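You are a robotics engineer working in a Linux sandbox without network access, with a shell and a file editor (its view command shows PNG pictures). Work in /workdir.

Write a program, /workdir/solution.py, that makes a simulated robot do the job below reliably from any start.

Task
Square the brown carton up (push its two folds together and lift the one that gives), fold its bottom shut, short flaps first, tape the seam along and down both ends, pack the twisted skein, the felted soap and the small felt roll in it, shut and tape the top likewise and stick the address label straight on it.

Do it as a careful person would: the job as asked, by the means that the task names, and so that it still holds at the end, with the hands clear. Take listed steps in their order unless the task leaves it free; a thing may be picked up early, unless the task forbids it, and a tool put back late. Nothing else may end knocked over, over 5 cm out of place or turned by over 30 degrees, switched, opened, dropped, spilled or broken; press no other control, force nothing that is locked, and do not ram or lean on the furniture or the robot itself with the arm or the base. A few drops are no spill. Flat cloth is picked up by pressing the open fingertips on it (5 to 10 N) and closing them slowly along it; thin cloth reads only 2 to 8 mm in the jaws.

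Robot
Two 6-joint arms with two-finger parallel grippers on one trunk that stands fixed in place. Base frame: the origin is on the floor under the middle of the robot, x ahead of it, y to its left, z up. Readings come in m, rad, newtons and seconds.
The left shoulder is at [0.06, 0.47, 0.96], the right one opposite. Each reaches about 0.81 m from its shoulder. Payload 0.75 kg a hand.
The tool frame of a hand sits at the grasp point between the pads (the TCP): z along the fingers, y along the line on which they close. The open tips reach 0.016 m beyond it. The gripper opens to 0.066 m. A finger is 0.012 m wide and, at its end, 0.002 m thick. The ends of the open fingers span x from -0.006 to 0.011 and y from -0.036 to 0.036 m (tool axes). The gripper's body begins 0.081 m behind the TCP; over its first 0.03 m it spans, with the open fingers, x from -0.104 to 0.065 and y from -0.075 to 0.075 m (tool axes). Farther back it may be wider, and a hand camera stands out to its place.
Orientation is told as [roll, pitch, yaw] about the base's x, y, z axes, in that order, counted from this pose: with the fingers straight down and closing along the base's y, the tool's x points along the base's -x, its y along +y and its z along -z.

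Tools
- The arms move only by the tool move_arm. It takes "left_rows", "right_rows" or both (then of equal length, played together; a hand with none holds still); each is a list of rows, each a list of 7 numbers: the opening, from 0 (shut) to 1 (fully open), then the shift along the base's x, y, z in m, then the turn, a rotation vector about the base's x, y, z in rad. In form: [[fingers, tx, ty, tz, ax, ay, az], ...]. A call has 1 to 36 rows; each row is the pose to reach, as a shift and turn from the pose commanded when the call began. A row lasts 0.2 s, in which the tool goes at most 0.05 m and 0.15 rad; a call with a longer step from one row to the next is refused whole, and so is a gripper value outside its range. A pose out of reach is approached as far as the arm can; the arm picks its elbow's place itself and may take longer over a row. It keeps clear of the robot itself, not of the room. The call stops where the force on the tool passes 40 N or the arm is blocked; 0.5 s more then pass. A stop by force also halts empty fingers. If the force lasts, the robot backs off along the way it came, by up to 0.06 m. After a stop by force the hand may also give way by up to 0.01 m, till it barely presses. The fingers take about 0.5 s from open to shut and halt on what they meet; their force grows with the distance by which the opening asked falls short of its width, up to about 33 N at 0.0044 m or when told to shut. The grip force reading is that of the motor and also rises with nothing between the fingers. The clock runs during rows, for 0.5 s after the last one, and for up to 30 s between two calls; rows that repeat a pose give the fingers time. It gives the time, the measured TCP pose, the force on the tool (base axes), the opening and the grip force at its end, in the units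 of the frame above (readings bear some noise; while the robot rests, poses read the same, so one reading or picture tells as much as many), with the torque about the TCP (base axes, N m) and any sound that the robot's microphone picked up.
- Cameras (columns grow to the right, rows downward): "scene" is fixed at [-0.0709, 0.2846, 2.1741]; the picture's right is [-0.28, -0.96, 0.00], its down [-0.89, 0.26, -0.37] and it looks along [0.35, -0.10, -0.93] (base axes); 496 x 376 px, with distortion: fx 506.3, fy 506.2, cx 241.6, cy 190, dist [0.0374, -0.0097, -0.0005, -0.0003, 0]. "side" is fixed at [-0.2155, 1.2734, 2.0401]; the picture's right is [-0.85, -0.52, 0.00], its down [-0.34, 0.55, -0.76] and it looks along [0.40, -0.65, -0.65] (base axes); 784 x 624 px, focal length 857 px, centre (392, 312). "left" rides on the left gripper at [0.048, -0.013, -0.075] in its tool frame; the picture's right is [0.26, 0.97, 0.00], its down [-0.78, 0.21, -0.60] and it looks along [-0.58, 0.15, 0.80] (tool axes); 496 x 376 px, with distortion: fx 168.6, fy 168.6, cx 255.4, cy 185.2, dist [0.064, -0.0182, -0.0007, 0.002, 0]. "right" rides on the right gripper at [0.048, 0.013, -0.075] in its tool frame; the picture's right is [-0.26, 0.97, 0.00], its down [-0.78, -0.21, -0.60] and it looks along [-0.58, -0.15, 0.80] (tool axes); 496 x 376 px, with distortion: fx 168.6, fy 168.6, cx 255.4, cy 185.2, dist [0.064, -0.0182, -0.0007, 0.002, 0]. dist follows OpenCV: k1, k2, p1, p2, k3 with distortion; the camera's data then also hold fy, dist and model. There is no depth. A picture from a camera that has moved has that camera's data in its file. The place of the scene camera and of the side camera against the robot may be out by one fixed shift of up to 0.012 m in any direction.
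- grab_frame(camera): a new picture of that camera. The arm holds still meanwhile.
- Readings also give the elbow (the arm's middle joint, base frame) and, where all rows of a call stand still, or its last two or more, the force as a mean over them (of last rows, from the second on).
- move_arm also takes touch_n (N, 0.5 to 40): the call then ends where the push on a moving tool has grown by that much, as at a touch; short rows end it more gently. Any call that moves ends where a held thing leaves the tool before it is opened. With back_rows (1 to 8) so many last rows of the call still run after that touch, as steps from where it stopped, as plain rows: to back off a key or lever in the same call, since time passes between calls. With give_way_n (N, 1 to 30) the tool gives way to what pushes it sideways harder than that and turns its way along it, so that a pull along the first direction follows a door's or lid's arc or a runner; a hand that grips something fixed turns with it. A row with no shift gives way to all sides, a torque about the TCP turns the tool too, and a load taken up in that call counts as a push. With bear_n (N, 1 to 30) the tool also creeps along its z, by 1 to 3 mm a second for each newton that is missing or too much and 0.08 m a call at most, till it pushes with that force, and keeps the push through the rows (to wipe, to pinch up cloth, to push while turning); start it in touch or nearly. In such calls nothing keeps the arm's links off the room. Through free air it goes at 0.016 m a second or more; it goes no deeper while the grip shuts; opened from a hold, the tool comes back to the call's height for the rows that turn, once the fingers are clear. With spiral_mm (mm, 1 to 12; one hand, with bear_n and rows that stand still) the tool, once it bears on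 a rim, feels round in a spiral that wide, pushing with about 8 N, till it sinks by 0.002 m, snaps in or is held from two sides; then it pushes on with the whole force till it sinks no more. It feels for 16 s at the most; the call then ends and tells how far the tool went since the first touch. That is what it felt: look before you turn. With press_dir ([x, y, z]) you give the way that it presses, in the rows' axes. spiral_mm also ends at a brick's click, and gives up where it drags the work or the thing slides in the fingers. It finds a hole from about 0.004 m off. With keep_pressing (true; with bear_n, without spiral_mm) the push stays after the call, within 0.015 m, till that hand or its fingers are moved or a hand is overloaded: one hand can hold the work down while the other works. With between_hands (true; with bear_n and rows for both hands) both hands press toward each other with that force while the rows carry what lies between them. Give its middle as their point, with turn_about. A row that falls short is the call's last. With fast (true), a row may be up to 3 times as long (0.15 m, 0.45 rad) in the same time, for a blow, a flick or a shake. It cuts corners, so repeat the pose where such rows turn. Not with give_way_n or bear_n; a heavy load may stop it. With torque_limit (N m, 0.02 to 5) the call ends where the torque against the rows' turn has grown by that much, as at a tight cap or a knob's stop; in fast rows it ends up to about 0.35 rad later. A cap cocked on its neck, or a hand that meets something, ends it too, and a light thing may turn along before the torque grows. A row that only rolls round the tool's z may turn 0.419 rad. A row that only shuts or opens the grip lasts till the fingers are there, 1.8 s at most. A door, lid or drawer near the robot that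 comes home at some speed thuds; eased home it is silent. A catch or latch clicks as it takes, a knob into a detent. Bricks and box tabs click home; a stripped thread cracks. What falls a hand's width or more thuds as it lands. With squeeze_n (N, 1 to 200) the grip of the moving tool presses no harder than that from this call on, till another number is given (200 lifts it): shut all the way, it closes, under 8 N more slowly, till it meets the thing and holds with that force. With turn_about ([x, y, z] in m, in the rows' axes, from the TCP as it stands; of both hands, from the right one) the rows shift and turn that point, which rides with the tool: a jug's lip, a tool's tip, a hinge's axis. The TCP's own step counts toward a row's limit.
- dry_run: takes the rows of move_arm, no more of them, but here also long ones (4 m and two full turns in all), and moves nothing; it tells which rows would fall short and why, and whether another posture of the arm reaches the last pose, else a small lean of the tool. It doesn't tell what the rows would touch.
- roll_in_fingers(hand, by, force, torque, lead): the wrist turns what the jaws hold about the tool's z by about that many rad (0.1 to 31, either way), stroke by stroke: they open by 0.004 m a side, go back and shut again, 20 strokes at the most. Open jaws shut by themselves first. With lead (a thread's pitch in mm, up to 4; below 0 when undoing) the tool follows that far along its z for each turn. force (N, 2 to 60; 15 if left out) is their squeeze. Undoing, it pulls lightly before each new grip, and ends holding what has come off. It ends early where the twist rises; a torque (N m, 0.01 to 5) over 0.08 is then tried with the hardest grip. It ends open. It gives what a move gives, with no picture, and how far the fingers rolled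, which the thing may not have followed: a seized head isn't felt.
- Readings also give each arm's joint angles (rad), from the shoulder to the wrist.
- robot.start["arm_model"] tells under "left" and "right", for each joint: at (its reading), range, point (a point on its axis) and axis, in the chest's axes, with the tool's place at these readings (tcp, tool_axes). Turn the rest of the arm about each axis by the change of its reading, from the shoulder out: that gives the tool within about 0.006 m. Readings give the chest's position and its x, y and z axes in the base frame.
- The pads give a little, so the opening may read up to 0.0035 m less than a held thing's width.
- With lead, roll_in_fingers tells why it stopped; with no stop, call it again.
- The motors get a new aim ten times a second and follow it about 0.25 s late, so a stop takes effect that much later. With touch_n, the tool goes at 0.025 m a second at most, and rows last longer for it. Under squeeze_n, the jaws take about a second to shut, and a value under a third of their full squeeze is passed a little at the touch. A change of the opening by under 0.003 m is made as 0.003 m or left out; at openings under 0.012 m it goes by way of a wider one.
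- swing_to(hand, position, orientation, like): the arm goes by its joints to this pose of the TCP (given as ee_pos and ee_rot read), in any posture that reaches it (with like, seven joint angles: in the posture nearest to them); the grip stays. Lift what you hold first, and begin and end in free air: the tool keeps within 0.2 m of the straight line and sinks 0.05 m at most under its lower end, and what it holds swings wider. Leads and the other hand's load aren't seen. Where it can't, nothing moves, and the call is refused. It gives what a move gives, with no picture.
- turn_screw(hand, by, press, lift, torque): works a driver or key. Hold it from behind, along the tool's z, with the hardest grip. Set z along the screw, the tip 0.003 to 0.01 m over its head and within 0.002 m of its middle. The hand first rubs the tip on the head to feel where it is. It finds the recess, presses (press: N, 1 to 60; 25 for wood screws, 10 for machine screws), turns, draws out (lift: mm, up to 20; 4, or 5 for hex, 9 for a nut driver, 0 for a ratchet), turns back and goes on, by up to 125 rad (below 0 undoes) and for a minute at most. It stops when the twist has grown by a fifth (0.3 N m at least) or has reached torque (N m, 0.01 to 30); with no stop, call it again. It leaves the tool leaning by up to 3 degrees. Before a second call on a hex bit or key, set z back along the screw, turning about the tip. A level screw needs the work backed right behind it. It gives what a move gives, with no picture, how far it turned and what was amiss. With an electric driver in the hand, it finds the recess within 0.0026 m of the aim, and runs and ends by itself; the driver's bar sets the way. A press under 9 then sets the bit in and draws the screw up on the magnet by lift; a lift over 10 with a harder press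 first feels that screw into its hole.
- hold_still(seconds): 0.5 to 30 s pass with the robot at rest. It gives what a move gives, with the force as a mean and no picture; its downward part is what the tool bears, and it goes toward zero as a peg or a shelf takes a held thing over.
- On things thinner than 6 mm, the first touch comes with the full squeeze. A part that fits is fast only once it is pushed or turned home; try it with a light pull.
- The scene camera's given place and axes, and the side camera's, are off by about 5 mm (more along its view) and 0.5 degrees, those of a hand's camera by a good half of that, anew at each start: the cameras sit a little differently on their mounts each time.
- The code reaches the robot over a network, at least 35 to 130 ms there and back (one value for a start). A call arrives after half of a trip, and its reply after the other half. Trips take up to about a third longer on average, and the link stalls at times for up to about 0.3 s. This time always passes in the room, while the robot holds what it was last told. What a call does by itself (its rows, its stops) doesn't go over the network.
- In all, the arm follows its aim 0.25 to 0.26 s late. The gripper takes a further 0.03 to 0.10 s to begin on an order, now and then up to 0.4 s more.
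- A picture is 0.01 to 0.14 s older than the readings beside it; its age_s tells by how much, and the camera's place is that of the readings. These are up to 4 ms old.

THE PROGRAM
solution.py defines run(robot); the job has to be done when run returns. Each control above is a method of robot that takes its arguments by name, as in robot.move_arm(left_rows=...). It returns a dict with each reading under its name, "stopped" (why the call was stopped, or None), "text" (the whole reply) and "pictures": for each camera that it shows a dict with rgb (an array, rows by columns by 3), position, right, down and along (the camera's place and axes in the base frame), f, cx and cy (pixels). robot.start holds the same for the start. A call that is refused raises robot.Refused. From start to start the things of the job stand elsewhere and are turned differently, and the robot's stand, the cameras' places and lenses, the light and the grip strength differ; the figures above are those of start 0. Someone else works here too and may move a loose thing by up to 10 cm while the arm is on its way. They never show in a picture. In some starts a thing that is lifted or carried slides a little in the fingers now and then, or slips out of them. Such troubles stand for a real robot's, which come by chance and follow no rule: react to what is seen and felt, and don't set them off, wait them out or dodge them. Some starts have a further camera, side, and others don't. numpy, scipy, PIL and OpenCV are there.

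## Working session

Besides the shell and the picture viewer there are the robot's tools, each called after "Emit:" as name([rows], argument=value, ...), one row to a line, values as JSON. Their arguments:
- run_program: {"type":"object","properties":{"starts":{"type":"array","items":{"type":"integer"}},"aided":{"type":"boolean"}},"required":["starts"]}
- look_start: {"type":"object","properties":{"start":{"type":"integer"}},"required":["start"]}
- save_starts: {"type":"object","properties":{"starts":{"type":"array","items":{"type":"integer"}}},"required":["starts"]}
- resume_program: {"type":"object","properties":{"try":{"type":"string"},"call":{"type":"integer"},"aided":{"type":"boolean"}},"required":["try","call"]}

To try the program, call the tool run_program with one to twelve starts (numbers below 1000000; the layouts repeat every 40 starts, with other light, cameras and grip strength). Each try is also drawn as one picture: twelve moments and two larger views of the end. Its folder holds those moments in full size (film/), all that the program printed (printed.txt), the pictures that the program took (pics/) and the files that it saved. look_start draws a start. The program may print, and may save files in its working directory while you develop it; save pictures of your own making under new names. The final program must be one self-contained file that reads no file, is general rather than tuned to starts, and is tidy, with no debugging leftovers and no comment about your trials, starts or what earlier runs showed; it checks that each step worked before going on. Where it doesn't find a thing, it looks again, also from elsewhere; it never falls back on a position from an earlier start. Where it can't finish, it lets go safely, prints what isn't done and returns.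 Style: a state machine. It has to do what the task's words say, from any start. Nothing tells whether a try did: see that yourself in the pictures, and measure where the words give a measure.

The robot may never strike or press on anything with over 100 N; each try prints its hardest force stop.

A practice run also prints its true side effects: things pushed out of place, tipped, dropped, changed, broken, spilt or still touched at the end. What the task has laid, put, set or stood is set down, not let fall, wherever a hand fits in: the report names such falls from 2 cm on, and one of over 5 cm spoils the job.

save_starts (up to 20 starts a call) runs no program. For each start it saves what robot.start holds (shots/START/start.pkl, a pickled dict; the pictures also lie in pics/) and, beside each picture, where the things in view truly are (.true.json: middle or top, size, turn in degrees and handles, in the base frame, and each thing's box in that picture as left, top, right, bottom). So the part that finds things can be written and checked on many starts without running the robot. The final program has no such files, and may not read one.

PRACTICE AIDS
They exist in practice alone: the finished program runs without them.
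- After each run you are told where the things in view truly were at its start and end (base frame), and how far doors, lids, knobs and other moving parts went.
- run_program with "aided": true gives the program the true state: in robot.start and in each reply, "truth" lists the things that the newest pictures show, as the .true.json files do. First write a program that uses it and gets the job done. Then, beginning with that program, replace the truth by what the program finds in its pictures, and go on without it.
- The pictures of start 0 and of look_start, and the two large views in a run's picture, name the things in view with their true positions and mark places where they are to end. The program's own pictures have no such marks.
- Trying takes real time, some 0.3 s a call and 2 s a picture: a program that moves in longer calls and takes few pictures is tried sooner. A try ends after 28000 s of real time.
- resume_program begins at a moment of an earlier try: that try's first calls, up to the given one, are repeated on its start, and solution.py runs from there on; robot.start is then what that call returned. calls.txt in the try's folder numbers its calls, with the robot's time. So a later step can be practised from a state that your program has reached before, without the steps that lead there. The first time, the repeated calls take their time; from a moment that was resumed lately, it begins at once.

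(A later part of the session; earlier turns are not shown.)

```bash
cd /workdir; sed -n 1,265p dev/src/c_job.py
```

```text
# ---------------------------------------------------------------- the job

TRIES = 12
# Angles of flaps from upright, inward. A short flap only passes between long flaps that are ajar.
AJAR, HALF_SHUT, SHUT = -6.0, 25.0, 87.0
GUN_WEIGHT = 3.5 * Z
# The way of the gun's roller, in stretches of points: toward the far end, up from the top, pitch of the gun, push
# toward the far end and push down.
TO_THE_WALL = [[(0.145, 0.04, -98), (0.14, -0.036, -82)]]
ON_THE_WALL = [[(0.119, -0.036, -79, -8)], [(0.119, -0.032, -79, -9)], [(0.119, -0.026, -80, -10)], [(0.119, -0.022, -81, -11.2)]]
UP_THE_WALL = [[(0.119, -0.018, -82, -8.5), (0.119, 0.002, -90, -8)]]
ONTO_THE_TOP = [[(0.119, 0.009, -102, -6.5), (0.115, 0.017, -112, -3), (0.095, 0.014, -116, 0, 2.5)],
                [(0.067, 0.012, -116, 0, 8)]]
OVER_THE_EDGE = [[(0.085, 0.028, -116), (0.07, 0.028, -116), (0.07, 0.012, -116, 0, 8.5)]]
ALONG_THE_TOP = [[(0.03, 0.012, -110, 0, 8.5)],
                 [(0.0, 0.012, -110, 0, 8.5), (-0.03, 0.012, -115, 0, 8.5)],
                 [(-0.06, 0.012, -125, 0, 8), (-0.08, 0.012, -135, 0, 7.5)],
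                 [(-0.105, 0.012, -146, 0, 7.5), (-0.134, 0.006, -155, 0, 2.5), (-0.132, 0.0, -162)]]
DOWN_THE_WALL = [[(-0.126, -0.007, -162)], [(-0.119, -0.007, -162, 2)], [(-0.119, -0.009, -162, 4)], [(-0.119, -0.011, -162, 6)],
                 [(-0.119, -0.028, -158, 6)], [(-0.119, -0.052, -152, 6)]]
EFFORTS = 1.0, 1.12, 1.25, 1.4
# The things to pack and where each is laid: from the carton's middle toward its far end and to the left, and the height
# from which it is lowered by feel. They keep to the near end, so that the far flap has room to be creased.
ITEMS = {"skein": (-0.025, -0.034, 0.043), "soap": (-0.025, 0.029, 0.05), "roll": (-0.033, -0.007, 0.057)}
SIZES = {"skein": (0.15, 0.038, 0.037), "roll": (0.13, 0.037, 0.038), "soap": (0.082, 0.054, 0.032)}
# Where the left hand looks from at first (x, y, z, heading, tilt, roll); the right hand mirrors it.
SURVEY = [(0.30, 0.42, 1.02, 0, 15, 0), (0.33, 0.45, 0.98, -50, 30, 0), (0.34, 0.33, 1.0, -60, 45, 50),
          (0.33, 0.22, 0.98, -30, 20, 90), (0.28, 0.18, 1.0, -20, 35, 0), (0.32, 0.17, 0.96, -50, 40, -60),
          (0.30, 0.20, 1.0, 20, 35, -40), (0.33, 0.30, 0.97, 40, 25, 0), (0.27, 0.33, 1.03, -15, 45, 0),
          (0.2, 0.27, 1.04, -10, 20, 0)]


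def apart(a, b):
    """How far two places (x, y, yaw) differ, with a turn counted 0.1 m from its middle."""
    return norm(np.subtract(a[:2], b[:2])) + 0.1 * abs(math.radians(wrap(a[2] - b[2], 180)))


def harder(stretches, effort):
    return [[(*point[:3], *(effort * push for push in point[3:])) for point in stretch] for stretch in stretches]


def footprint(name, place):
    """The blocks that a thing fills."""
    parts = {"gun": [((0.04, 0.0085), (0.104, 0.104, 0.058)), ((-0.09, -0.018), (0.13, 0.024, 0.046)), ((0.12, -0.035), (0.07, 0.06, 0.054))],
             "standing gun": [((0, 0), (0.3, 0.06, 0.11))],
             "label": [((0.026, 0), (0.13, 0.12, 0.075))]}.get(name) or [((0, 0), SIZES[name])]
    return [block(level(place) + rot(Z, place[2]) @ vec(*middle, size[2] / 2), place[2], size) for middle, size in parts]


def sprawl(place, fingers=True):
    """Balls that fill the room which the flat carton, and the hands at its folds, take on the table."""
    spots = [(x, y, 0.012) for x in (-0.097, -0.04, 0.18, 0.237) for y in np.linspace(-0.113, 0.113, 7)]
    spots += [(-0.128, -0.02, 0.026), (-0.128, 0.02, 0.026), (ramp(place[1], 0.1, 0.15, -0.175, -0.128), 0, 0.022),
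              (0.272, -0.01, 0.024), (0.272, 0.01, 0.024)] * fingers
    return np.array([(*(level(place, TABLE + 0.019) + rot(Z, place[2]) @ vec(x, y, 0)), radius) for x, y, radius in spots])


def lying(place, opening):
    """The carton that lies on a long wall at a place, with the short walls raised by an angle."""
    return Carton("lying", *(place + 0.072 * cos(opening) * heading(place[2])), opening - 90)


class Job:
    """A state machine: each state does one step, checks it and names the next state."""

    def __init__(self, robot):
        self.hands = Hands(robot)
        self.L, self.R, self.eyes = self.hands.L, self.hands.R, Eyes(self.hands)
        self.go, self.solid = self.hands.go, self.hands.solid
        self.places, self.homes, self.flat, self.opening, self.carton, self.front = {}, {}, None, 0, None, 0.2
        self.visits, self.packed, self.taped, self.labelled = collections.Counter(), set(), set(), False
        self.maybe, self.goal, self.seat, self.label_grip, self.label_bite = [], None, None, None, 0.03

    def step(self, state):
        """Run one state and name the next."""
        self.visits[state] += 1
        if self.visits[state] > TRIES:
            return "give_up"
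        try:
            return getattr(self, state)()
        except (Trouble, self.hands.robot.Refused) as trouble:
            print(f"{state}: {trouble}")
            return "done" if state == "give_up" else "recover"

    def next_step(self):
        """The step that the squared carton, as it was last seen, is ready for."""
        pose, (far, left, near, right) = self.carton.pose, self.carton.flaps
        if pose in ("lying", "on end"):
            return "stand_up" if pose == "lying" else "set_upright"
        if pose in self.taped:
            return "tip_over" if pose == "bottom up" else "press_label" if self.label_on_top() is not None else "take_label"
        if self.to_pack and apart(self.carton.numbers, self.packing_berth()) > 0.03 + 0.005 * self.visits["fetch"]:
            return "fetch"
        if self.to_pack:
            return "stow" if self.L.holds else "pick" if max(left, right) < -25 else "spread"
        if min(left, right) > 72:
            return "check_tape"
        if right > HALF_SHUT:
            return "shove" if self.astray else "fold_near" if abs(left) < 12 else "fold_right"
        if not -14 < left < (3 if pose == "upright" else 14):
            return "spread" if left > 0 else "gather"
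        creased = far > SHUT - 4 * min(self.visits["crease_far"], 4) and self.visits["crease_far"] > self.visits["fold_right"]
        return "fold_near" if creased and near > 30 else "fold_short"

    @property
    def to_pack(self):
        return [name for name in ITEMS if name not in self.packed and self.carton.pose == "upright"]

    # ------------------------------------------------------------ mishaps

    def put_back(self, arm):
        """Set the thing in this hand down at its home."""
        name = arm.holds
        place, way = self.homes[name]
        if name == "gun":
            way = [(p - axes @ (self.seat[0] + self.seat[1] @ HANDLE), axes) for p, axes in way]
        self.hands.enter(arm, [(0.0,)], lambda: way)
        self.go({arm: [way[1], (way[2][0] + 0.002 * Z, None, None, 0.3 * GUN_WEIGHT * (name == "gun"))]}, step=0.009)
        self.hands.jaws([arm], 1, NONE)
        self.note(name, place)
        self.go({arm: way[0]})

    def free_hands(self):
        """Set down what the hands hold, but for the label, and back them off. What has slipped out is sought below."""
        for arm in (self.R, self.L):
            if arm.holds in self.homes and arm.width < 0.012:
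                self.places[arm.holds], arm.holds = level(arm.p, self.places[arm.holds][2]), None
            if arm.holds == "carton":
                self.hands.lower(arm, 0.06 * (arm.width > 0.001))
            if arm.holds == "carton" or not arm.holds and arm.width > 0.001:
                self.let_go(arm)
            if arm.holds == "gun":
                self.go({arm: (arm.aim[0] + 0.025 * unit(level(arm.p + arm.R @ self.roller - self.carton.top, 0)), None, None, GUN_WEIGHT)}, step=0.008)
                bent = [arm.eased(max(arm.aim_q[2], elbow)) for elbow in (0.7, 0.78, 0.86, 0.95)]
                below = self.solid["stand"] + self.solid["table"]
                self.go({arm: [arm.aim] + [(p, axes) for p, axes in bent if not overlap(arm.balls(p - 0.02 * Z, axes), below)]}, swing=0.05)
            back = 0.08 * level(arm.shoulder - arm.p, 0) + np.clip(1.1 - arm.p[2], 0.0, 0.12) * Z
            self.go({arm: (arm.aim[0] + back, None, None, NONE)}, step=0.015)
            self.hands.settle(arm, within=0.006)
            if arm.holds in self.homes:
                self.put_back(arm)

    def recover(self):
        self.free_hands()
        if self.carton and self.gun_astray and self.visits["drag_gun"] < 4:
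            return "drag_gun"
        return "survey" if not self.carton else "inspect_lying" if self.carton.pose == "lying" and not self.maybe else "inspect"

    def give_up(self):
        steps = {"square the carton up": self.opening > 72, "shut and tape its bottom": "bottom up" in self.taped,
                 **{f"pack the {name}": name in self.packed for name in ITEMS},
                 "shut and tape its top": "upright" in self.taped, "stick the label on straight": self.labelled}
        print("Not done:", ", ".join(step for step, done in steps.items() if not done))
        self.free_hands()
        return "done"

    # ------------------------------------------------------------ looking

    def lookout(self, arm, target, bearing=105, rise=42, away=0.27):
        """A pose from which the hand's camera has a target clear of the fingers."""
        toward = bearing * arm.side
        return target + away * (cos(rise) * heading(toward) + sin(rise) * Z), lean(toward + 180, 78 - rise), 1, NONE

    def note(self, name, place):
        self.places[name], self.solid[name] = place, footprint(name, place)

    def locate(self, name, arm):
        """Find a thing anew: from where the hand is, else from other sides. Tells whether it lay as it was thought to."""
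        old, views = self.places[name], [self.eyes.look(arm), self.eyes.look()]
        for bearing in (None, 130, 175, 90):
            if bearing:
                self.hands.travel({arm: self.lookout(arm, level(old), -bearing, 55, 0.3)})
                views = views[-2:] + [self.eyes.look(arm), self.eyes.look()]
            place, score = spot(name, views, old, 0.25 if bearing else 0.13)
            if score > 0.45:
                self.note(name, level(place, old[2] + wrap(place[2] - old[2], period(name))))
                return not bearing and apart(old, place) < 0.015
        raise Unseen(f"the {name} is not to be seen")

    def lies_before(self, arm, name):
        """Whether a hand that is close to a thing sees it in its place."""
        view, place = self.eyes.look(arm), self.places[name]
        if name == "label":
            off, share = label_offset(view, place)
            return share > 0.45 and norm(off) < 0.02
        return apart(spot(name, [view], place, 0.13)[0], place) < 0.025

    def reach_for(self, arm, name, options, way_for):
        """Go to the second point of the best way to a thing, and see at both points that it still lies there. Gives that way."""
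        for attempt in range(5):
            chosen = self.hands.enter(arm, options, way_for, [name])
            if self.locate(name, arm):
                way = way_for(*chosen)
                self.go({arm: way[1]}, free=True)
                if attempt > 1 or self.lies_before(arm, name):
                    return way
                self.go({arm: way[0]})
        raise Trouble(f"the {name} does not stay where it is seen")

    def taken(self, arm, name, home, way):
        """Note that a hand has taken a thing, where it is to be put back, and the way down to there."""
        arm.holds, self.solid[name], self.homes[name] = name, [], (home, [pose[:2] for pose in way])

    def watch(self, *arms, flaps=()):
        """Find the carton anew, and the angles of these flaps; these arms are free to go and look."""
        for bearing, span, least in ((105, 0.13, 0.72), (135, 0.13, 0.68), (80, 0.24, 0.64)):
            if arms:
                self.hands.travel({arm: self.lookout(arm, self.carton.middle + 0.03 * Z, bearing, 51, 0.29) for arm in arms})
            numbers, share, carton = find_carton([self.carton] + self.maybe, self.eyes.look_all(), flaps, span)
            if share > least:
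                carton.numbers = numbers
                self.carton, self.solid["carton"], self.maybe = carton, carton.blocks(), []
                return
        raise Trouble("the carton does not show as it should")

    def confirm(self):
        """Make sure that nobody has moved the carton while a hand was on its way."""
        numbers, share, carton = find_carton([self.carton], self.eyes.look_all(), (), 0.13)
        if share > 0.68 and apart(numbers, carton.numbers) > 0.015:
            carton.numbers = numbers
            raise Trouble("the carton has been moved")

    def inspect(self):
        """Look at the squared carton with the free hands, and name the step that it is ready for."""
        loose = self.carton.pose in {"bottom up", "upright"} - self.taped
        self.watch(*(arm for arm in (self.L, self.R) if not arm.holds), flaps=FLAPS * loose)
        return self.next_step()

    def watch_lying(self, wide=0.132, unmoved=0.72):
        """Find the lying carton anew, flat or opened by some angle; tells whether it shows. unmoved: how well it must in its old place."""
        views = self.eyes.look_all()

        def find(place, angle, span):
            if angle < 5:
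                return *find_flat(views, place, span, min(40, 8 + 230 * span)), 0
            numbers, share = lying(place, angle).fit(views, span)
            return numbers[:3] + 0.072 * sin(numbers[3]) * heading(numbers[2]), share, 90 + numbers[3]

        others = sorted((a for a in (0, 12, 26, 42, 58, 74, 88) if abs(a - self.opening) > 5), key=lambda a: abs(a - self.opening))
        for angle, span in [(self.opening, 0.024), (self.opening, wide)] + [(a, wide) for a in others]:
            place, share, angle = find(self.flat, angle, span)
            if share > 0.6:
                place, share, angle = find(place, angle, 0.006)
            if share > (unmoved if apart(place, self.flat) < 0.006 else 0.72):
                self.flat, self.opening, self.carton = place, angle, lying(place, angle)
                self.solid["carton"] = self.carton.blocks() if angle else []
                return True
        return False

    def lies_still(self):
        place, opening = self.flat, self.opening
        return self.watch_lying(unmoved=0.63) and apart(place, self.flat) < 0.008 and abs(opening - self.opening) < 6

    def inspect_lying(self):
        """Look at the lying carton with both hands, and name the step that it is ready for."""
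        middle = level(self.flat, TABLE + 0.07 * sin(self.opening)) + 0.07 * cos(self.opening) * heading(self.flat[2])
        for bearing, away, wide in ((125, 0.27, 0.132), (100, 0.33, 0.25)):
            self.hands.travel({arm: self.lookout(arm, middle, bearing, away=away) for arm in (self.L, self.R)})
            if self.watch_lying(wide):
                return "make_room" if self.opening < 25 else "flatten" if self.opening < 72 else "stand_up"
        raise Trouble("the lying carton is not to be seen")

    def survey(self):
```

```bash
cd /workdir; sed -n 700,940p dev/src/c_job.py
```

```text
        return "take_gun"

    # ------------------------------------------------------------ taping

    def to_handle(self, place, tilt, skew, behind=0.0, roll=180):
        """The way down to the tape gun's handle; it slants where the arm would be too stretched to lift the gun."""
        p, axes = level(place, TABLE + 0.029) + rot(Z, place[2]) @ (HANDLE - behind * X), lean(place[2] + skew, tilt, roll)
        back = ramp(self.R.range_to(p), 0.56, 0.63, 0, 0.06) * heading(place[2])
        return [(p + z * Z - k * back, axes, 0.85) for z, k in ((0.13, 1), (0.062, 0), (0, 0))]

    @property
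    def gun_astray(self):
        return norm((self.places["gun"] - self.homes["gun"][0]) * vec(1, 1, 0.0015)) > 0.02

    def hemming(self, *grasp):
        """How deep the hand at the gun's handle, fingers and all, would reach into what stands around."""
        return overlap(self.R.balls(*self.to_handle(self.places["gun"], *grasp)[2]), self.solid["label"] + self.solid.get("carton", []))

    def seat_cost(self, seat):
        way = self.taping(seat)
        return self.R.rate(way)[0] + 40 * max(0.0, self.R.postures(*way[1][:2])[1] + 0.04)

    def grasp_gun(self, options, yielding=0.0):
        """Shut the right hand on the gun's handle; tells whether it holds it. Its home yields by a share to where it lies."""
        R, old = self.R, self.homes["gun"][0]

        def home():
            return old + yielding * (self.places["gun"] - old)

        way = self.reach_for(R, "gun", options, lambda *grasp: self.to_handle(self.places["gun"], *grasp) + self.to_handle(home(), *grasp)[::-1])
        if yielding and self.gun_astray and self.hemming(35, 0) > 0.004:
            raise Trouble("the fingers have no room at the tape gun")
        self.go({R: way[2]}, step=0.012)
        self.hands.jaws([R], 0)
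        if not 0.018 < R.width < 0.026:
            self.let_go(R)
            return False
        self.taken(R, "gun", home(), way[:2:-1])
        return True

    def drag_gun(self):
        """Slide the tape gun to its home, by the part of its handle that the fingers get at."""
        R = self.R
        try:
            self.locate("gun", R)
        except Unseen:
            return "lay_gun"
        grasps = [(tilt, 0, behind, roll) for tilt in (-20, 0, 20, 35) for behind in (0, 0.04, 0.08) for roll in (0, 180)]
        if self.gun_astray and self.grasp_gun([(100 * self.hemming(*grasp) + 10 * grasp[2], *grasp) for grasp in grasps]):
            (home, way), R.holds = self.homes["gun"], None
            self.go({R: (*way[2], None, 0.5 * GUN_WEIGHT)}, step=0.005, swing=0.04)
            self.note("gun", home)
        return "recover"

    def lay_gun(self):
        """A tape gun that has come to stand on its roller is taken by the top of its roll and leant back onto its side."""
        R, name = self.R, "standing gun"

        def way(tilt, roll):
            edge = level(place) + rot(Z, place[2]) @ vec(HUB[0], 0.029, 0)
            top, axes = rot(Z, place[2]) @ vec(0, -0.029, 0.09), lean(place[2], tilt, roll)
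            tips = [rot(heading(place[2]), -angle) for angle in (0, 14, 28, 42)]
            return [tip_at(edge + top + 0.06 * Z, axes, 1)] + [tip_at(edge + tip @ top, tip @ axes) for tip in tips]

        self.places[name] = self.places["gun"]
        self.locate(name, R)
        place, self.solid["gun"] = self.places.pop(name), self.solid.pop(name)
        poses = way(*self.hands.enter(R, [(0.01 * tilt, tilt, roll) for tilt in (0, 15, 30) for roll in (0, 180)], way))
        self.go({R: poses[1]}, step=0.01)
        self.hands.jaws([R], 0)
        self.go({R: poses[2:]}, step=0.008)
        self.note("gun", place + 0.07 * heading(place[2] + 90))
        self.let_go(R)
        return "drag_gun"

    def take_gun(self):
        """A gun that someone has moved will be put back midway between its two places."""
        R = self.R
        if not self.grasp_gun([(self.seat_cost(gun_seat(tilt)) + 0.04 * abs(skew), tilt, skew)
                               for tilt in range(25, 41, 5) for skew in (-6, -3, 0, 3, 6)], 0.5):
            return "recover" if self.gun_astray else "take_gun"
        self.seat = gun_seat(math.degrees(math.acos(-R.R[2, 2])))
        self.go({R: (self.to_handle(self.places["gun"], 0, 0)[0][0], None, None, GUN_WEIGHT)}, step=0.015)
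        return "right_gun"

    def right_gun(self):
        """A gun that has sagged in the fingers shortens the reach: it is set right against the carton's side."""
        R, right = self.R, heading(self.carton.yaw - 90)
        best = min(map(gun_seat, range(28, 45, 4)), key=self.seat_cost)

        def way(x, pitch):
            poses = [(self.gun_pose(seat, x, z, pitch), off) for seat, z, off in
                     ((self.seat, 0.04, 0.14), (self.seat, -0.025, 0.125), (self.seat, -0.025, 0.103), (best, -0.025, 0.1), (best, -0.02, 0.125), (best, 0.05, 0.125))]
            return [(p + off * right, *more) for (p, *more), off in poses]

        options = [(3 * abs(x - 0.04), x, pitch) for x in (0.0, 0.04, 0.08) for pitch in (-70, -90, -110, -130)]
        self.seat_gun()
        chosen = self.hands.enter(R, options, way)
        for _ in range(3):
            self.seat_gun()
            if self.seat_cost(self.seat) < self.seat_cost(best) + 0.35 or self.seat[1][2, 0] < best[1][2, 0] + 0.07:
                break
            self.go({R: way(*chosen)}, step=0.012, swing=0.06)
        return "tape"

    def seat_gun(self):
        """Look how the gun sits in the right hand."""
        if self.R.width < 0.012:
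            raise Trouble("the tape gun is not in the hand")
        seat, share = find_held_gun(self.eyes.look(self.R), self.R.p, self.R.R)
        origin, axes = self.seat = seat if share > 0.72 else self.seat
        self.R.load = np.array([(*(origin + axes @ part), radius) for part, radius in
                                ((HUB, 0.058), (ROLLER - 0.02 * X, 0.035), (HANDLE - 0.09 * X, 0.018))])

    @property
    def roller(self):
        return self.seat[0] + self.seat[1] @ ROLLER

    @property
    def roller_at(self):
        """Where the roller is, from the middle of the carton's top and in its axes."""
        return (self.R.p + self.R.R @ self.roller - self.carton.top) @ rot(Z, self.carton.yaw)

    def gun_pose(self, seat, x, z, pitch, forward=0.0, down=0.0):
        """The way point for a point of the roller's way. At the walls the gun is turned against the arm's yielding."""
        seam = heading(self.carton.yaw)
        nose, side = sin(pitch) * Z - cos(pitch) * seam, np.cross(seam, Z)
        axes = rot(Z, -np.sign(x) * ramp(abs(x), 0.08, 0.119, 0, 4)) @ np.column_stack([nose, np.cross(side, nose), side]) @ seat[1].T
        return self.carton.top + x * seam + z * Z - axes @ (seat[0] + seat[1] @ ROLLER), axes, None, GUN_WEIGHT + forward * seam - down * Z

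    def taping(self, seat):
        return [self.gun_pose(seat, *point) for point in sum(TO_THE_WALL + ON_THE_WALL[:1] + UP_THE_WALL + ONTO_THE_TOP + ALONG_THE_TOP + DOWN_THE_WALL, [])]

    def seat_under(self, push=0.0):
        """The gun twists in the fingers as it is pushed against a wall: its seat once that push has dropped to this."""
        now = self.R.push @ heading(self.carton.yaw)
        back = rot(Z, azimuth(self.seat[1][:, 0]) * (min(push / now, 1.0) - 1 if abs(now) > 1 else 0.0))
        return back @ self.seat[0], back @ self.seat[1]

    def roll_tape(self, stretches, *axes):
        """Lead the roller, steering it sideways and along these axes. Gives the number of rips heard as the tape unrolls."""
        self.hands.heard = ""
        for stretch in stretches:
            self.seat_gun()
            self.go({self.R: [self.gun_pose(self.seat_under(*point[3:4]), *point) for point in stretch]}, step=0.007)
            for axis in (heading(self.carton.yaw + 90), *axes):
                self.R.steer(axis, self.roller)
        return self.hands.heard.count("rip")

    def start_tape(self):
        """Press the roller on the far wall, harder and higher till the tape takes, and roll it onto the top. Tells whether that worked."""
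        self.roll_tape(TO_THE_WALL)
        for effort, stretch in zip(EFFORTS, ON_THE_WALL):
            if self.roll_tape([stretch]):
                break
        rips = self.roll_tape(harder(UP_THE_WALL, max(effort, EFFORTS[1])) + ONTO_THE_TOP)
        caught = bool(self.roller_at[0] > 0.085)
        return rips + self.roll_tape(OVER_THE_EDGE * caught + ALONG_THE_TOP[:1]) >= 2 and self.roller_at[0] < 0.07

    def end_tape(self):
        """Roll down the near wall; again and harder where the tape does not take or the roller rides up over the edge."""
        for effort in EFFORTS:
            rips = 0
            for stretch in harder(DOWN_THE_WALL, effort):
                rips += self.roll_tape([stretch], Z)
                x, _, z = self.roller_at
                if x > -0.105 and z > -0.008:
                    break
            if rips >= 2 and z < -0.025:
                return True
        return False

    def tear_tape(self):
        """Tip the gun onto its blade and lift it off, as far as the wrist can follow."""
        R, (x, _, z) = self.R, self.roller_at
        for less in (0, 12, 24, 36):
            way = [self.gun_pose(self.seat, 1.3 * x, z + 0.015, ramp(x, -0.12, 0.12, -130 - less / 2, -95)),
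                   self.gun_pose(self.seat, 1.25 * x, z + 0.14, -110 + less * np.sign(x))]
            if R.strain(self.hands.sample(R, [R.aim] + way), R.aim_q) < 2:
                break
        self.go({R: way}, step=0.012)

    def step_aside(self):
        """Take the left hand off the carton."""
        L, left = self.L, heading(self.carton.yaw + 90)
        self.go({L: [(L.p + 0.04 * Z, None, None, NONE), (L.p + 0.055 * Z + 0.1 * left,)]}, step=0.02)

    def steady(self):
        """Press the shut carton down with the left hand, beside the seam."""
        inward = self.carton.crease(LEFT)[2]

        def press(roll, skew):
            point, axes = self.carton.top - 0.047 * inward + 0.015 * heading(self.carton.yaw), lean(azimuth(inward) + skew, 45, roll)
            return [tip_at(point + 0.05 * Z - 0.02 * inward, axes, 0, NONE), tip_at(point + 0.012 * Z, axes), tip_at(point, axes, 0, -12 * Z)]

        way = press(*self.hands.enter(self.L, [(0.01 * skew, roll, skew) for roll in (90, -90) for skew in (0, 10, 20)], press))
        self.go({self.L: way[1]}, free=True)
        self.go({self.L: way[2]}, step=0.006)

    def tape(self):
        """Roll tape up the far wall, along the seam and down the near wall, and tear it off over the blade.

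        The left hand holds the flaps down till the tape does, and then steps aside.
        """
        self.hands.enter(self.R, [(0.0,)], lambda: self.taping(self.seat), ["carton", "hand"])
        laid = self.start_tape()
        if laid and self.L.grip:
            self.step_aside()
            self.steady()
        laid = laid and self.roll_tape(ALONG_THE_TOP[1:]) >= 4 and self.end_tape()
        self.tear_tape()
        if not laid and self.visits["tape"] % 2:
            return "right_gun"
        self.step_aside()
        return "put_gun"

    def put_gun(self):
        self.seat_gun()
        self.put_back(self.R)
        return "check_tape"

    def check_tape(self):
        """Look at the seam and at both end walls; where no tape shows, from higher up either, another strip is laid."""
        carton, views = self.carton, []
        self.watch(self.L, self.R, flaps=[LEFT, RIGHT])
        for rise in (33, 46):
            self.hands.travel({arm: self.lookout(arm, carton.top - 0.04 * Z, bearing, rise, 0.26) for arm, bearing in ((self.L, 125), (self.R, 62))})
            views += self.eyes.look_all()
            shown = carton.tape_shown(views)
            if (shown[np.isfinite(shown)] > 0.17).all():
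                self.taped.add(carton.pose)
                self.visits.clear()
                carton.flaps[:] = 90
                return self.next_step()
        return "shove" if self.astray else "fold_left"

    # ------------------------------------------------------------ turning the carton over

    def heave(self, after, along, heights, options):
        """Take the carton between both hands and move it into another pose. Options: dislike, spin and slant of a hand."""
        carton = self.carton
```

```bash
cd /workdir; cat dev/sheet.py; python3 dev/sheet.py 186_start239 3 191_right 196_right 198_right 205_right 206_scene 208_right 212_right 215_right 220_right; sed -n 180,212p runs/186_start239/calls.txt
```

```text
import sys, cv2, numpy as np
run=sys.argv[1]; names=sys.argv[3:]; cols=int(sys.argv[2])
ims=[]
for n in names:
    im=cv2.imread(f"/workdir/runs/{run}/pics/{n}.png"); im=cv2.resize(im,(496,376))
    cv2.putText(im,n,(5,20),0,0.6,(0,255,255),2); ims.append(im)
while len(ims)%cols: ims.append(np.zeros_like(ims[0]))
cv2.imwrite("/workdir/tmp/a.png",np.vstack([np.hstack(ims[i:i+cols]) for i in range(0,len(ims),cols)]))
180 323.7 s move_arm
181 323.8 s grab_frame
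182 323.9 s grab_frame
183 330.9 s move_arm
184 331.0 s grab_frame
185 331.1 s grab_frame
186 339.3 s move_arm
187 340.1 s move_arm
188 340.2 s grab_frame
189 340.3 s grab_frame
190 343.7 s move_arm
191 343.8 s grab_frame
192 343.9 s grab_frame
193 344.4 s grab_frame
194 344.5 s grab_frame
195 347.0 s move_arm
196 347.1 s grab_frame
197 347.3 s grab_frame
198 355.4 s move_arm
199 356.5 s move_arm
200 356.6 s grab_frame
201 356.7 s grab_frame
202 360.1 s move_arm
203 360.1 s grab_frame
204 360.3 s grab_frame
205 362.0 s move_arm
206 363.6 s move_arm
207 366.2 s move_arm
208 367.6 s move_arm
209 368.8 s move_arm
210 370.2 s move_arm
211 370.4 s grab_frame
212 370.5 s grab_frame
```

View /workdir/tmp/a.png

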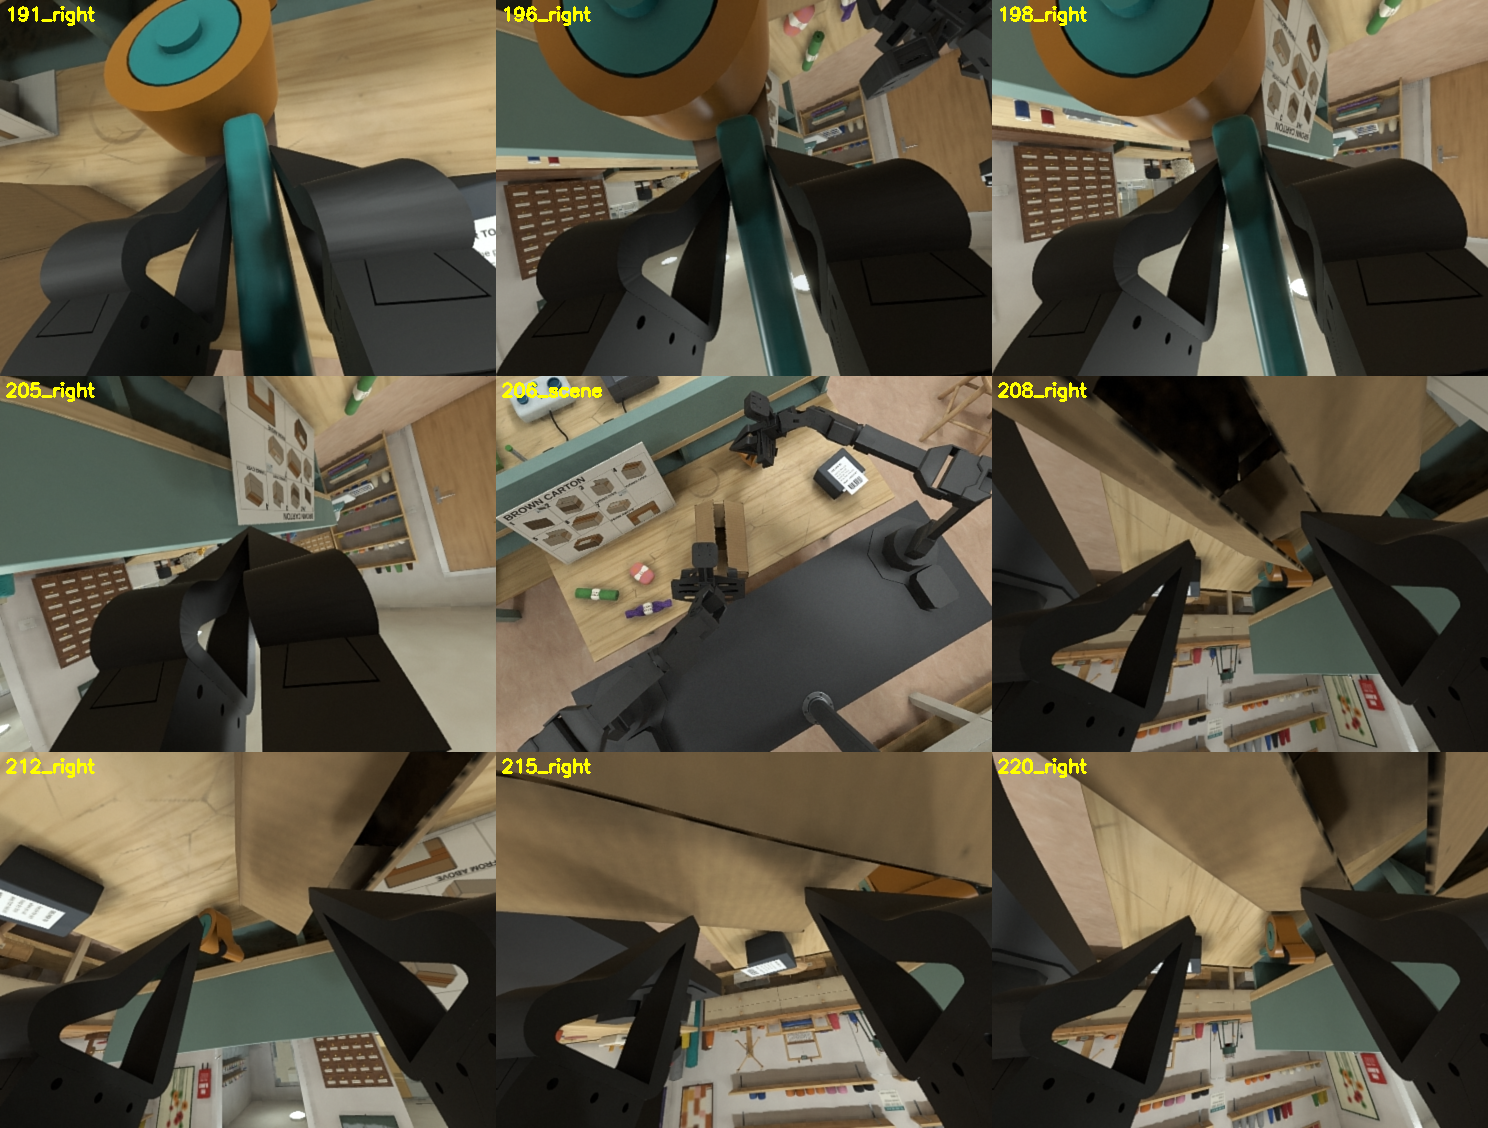

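```bash
cd /workdir; ls runs | wc -l; grep -l "held thing left\|not in the hand" runs/*/printed.txt | while read f; do echo "$f: $(grep -h "held thing left\|not in the hand" $f | sed 's/the commanded pose.*//; s/the held thing left the tool;//' | cut -c1-70 | head -3 | tr '\n' '|') $(grep -c 'Not done' $f)"; done | sort -t/ -k2 -n | sed 's/runs\///; s/\/printed.txt//' | tail -70
```

```text
400
037_start2:   STOP stopped in row 4 (right hand):  | 0
065_start0:   STOP 65 square:1126 stopped in row 8 (right hand):  | 0
066_start0:   STOP 65 in row 8 (right hand):  |  STOP 69 in row 12 (right hand):  | 0
073_start22:   STOP 81 in row 2 (right hand):  | 0
074_start22:   STOP 82 in row 2 (right hand):  |  STOP 94 in row 3 (right hand):  | 0
075_start0:   STOP 94 in row 2 (right hand):  | 0
076_start0:   STOP 91 in row 4 (right hand):  | 0
092_start0:   STOP 293 in row 4 (right hand):  | 0
094_start1:   STOP 90 in row 4 (right hand):  | 0
094_start2:   STOP 80 in row 4 (right hand):  | 0
094_start3:   STOP 80 in row 4 (right hand):  | 0
094_start4:   STOP 112 in row 4 (right hand):  | 0
094_start5:   STOP 90 in row 4 (right hand):  | 0
094_start6:   STOP 112 in row 4 (right hand):  | 0
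098_start6:   STOP 451 in row 7 (right hand):  |right_gun: stopped in row 7 (right hand):  | 0
102_start6: tape: the tape gun is not in the hand| 0
140_start88:   STOP 432 in row 9 (right hand):  |take_gun: stopped in row 9 (right hand):  | 0
143_start91:   STOP 233 in row 7 (right hand):  |take_gun: stopped in row 7 (right hand):  | 0
146_start114:   STOP 155 in row 9 (right hand):  |take_gun: stopped in row 9 (right hand):  | 0
150_start124:   STOP 226 in row 12 (right hand):  |put_gun: stopped in row 12 (right hand):  | 0
150_start125:   STOP 464 in row 10 (right hand):  |take_gun: stopped in row 10 (right hand):  | 0
153_start131:   STOP 272 in row 7 (left hand):  |pick: stopped in row 7 (left hand):  | 0
154_start138: take_gun: stopped in row 7 (right hand):  | 0
157_start153:   STOP 179 in row 11 (right hand):  |take_gun: stopped in row 11 (right hand):  |  STOP 504 in row 11 (right hand):  | 0
158_start156:   STOP 158 in row 9 (right hand):  |take_gun: stopped in row 9 (right hand):  | 0
169_start166:   STOP 164 in row 10 (right hand):  |take_gun: stopped in row 10 (right hand):  |  STOP 210 in row 10 (right hand):  | 0
172_start179:   STOP 276 in row 10 (right hand):  |put_gun: stopped in row 10 (right hand):  | 0
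172_start185:   STOP 161 in row 10 (right hand):  |take_gun: stopped in row 10 (right hand):  | 0
177_start200:   STOP 223 in row 7 (right hand):  |put_gun: stopped in row 7 (right hand):  | 0
178_start203:   STOP 296 in row 11 (right hand):  |tape: stopped in row 11 (right hand):  | 0
182_start220: pick: stopped in row 6 (left hand):  | 0
186_start239: tape: stopped in row 14 (right hand):  | 1
186_start247: put_gun: stopped in row 6 (right hand):  | 0
```

```bash
cd /workdir; python3 dev/sheet.py 186_start239 3 217_right 224_right 227_right 228_scene 330_right 331_scene 357_right 361_right 364_right
```

```text
(no output)
```

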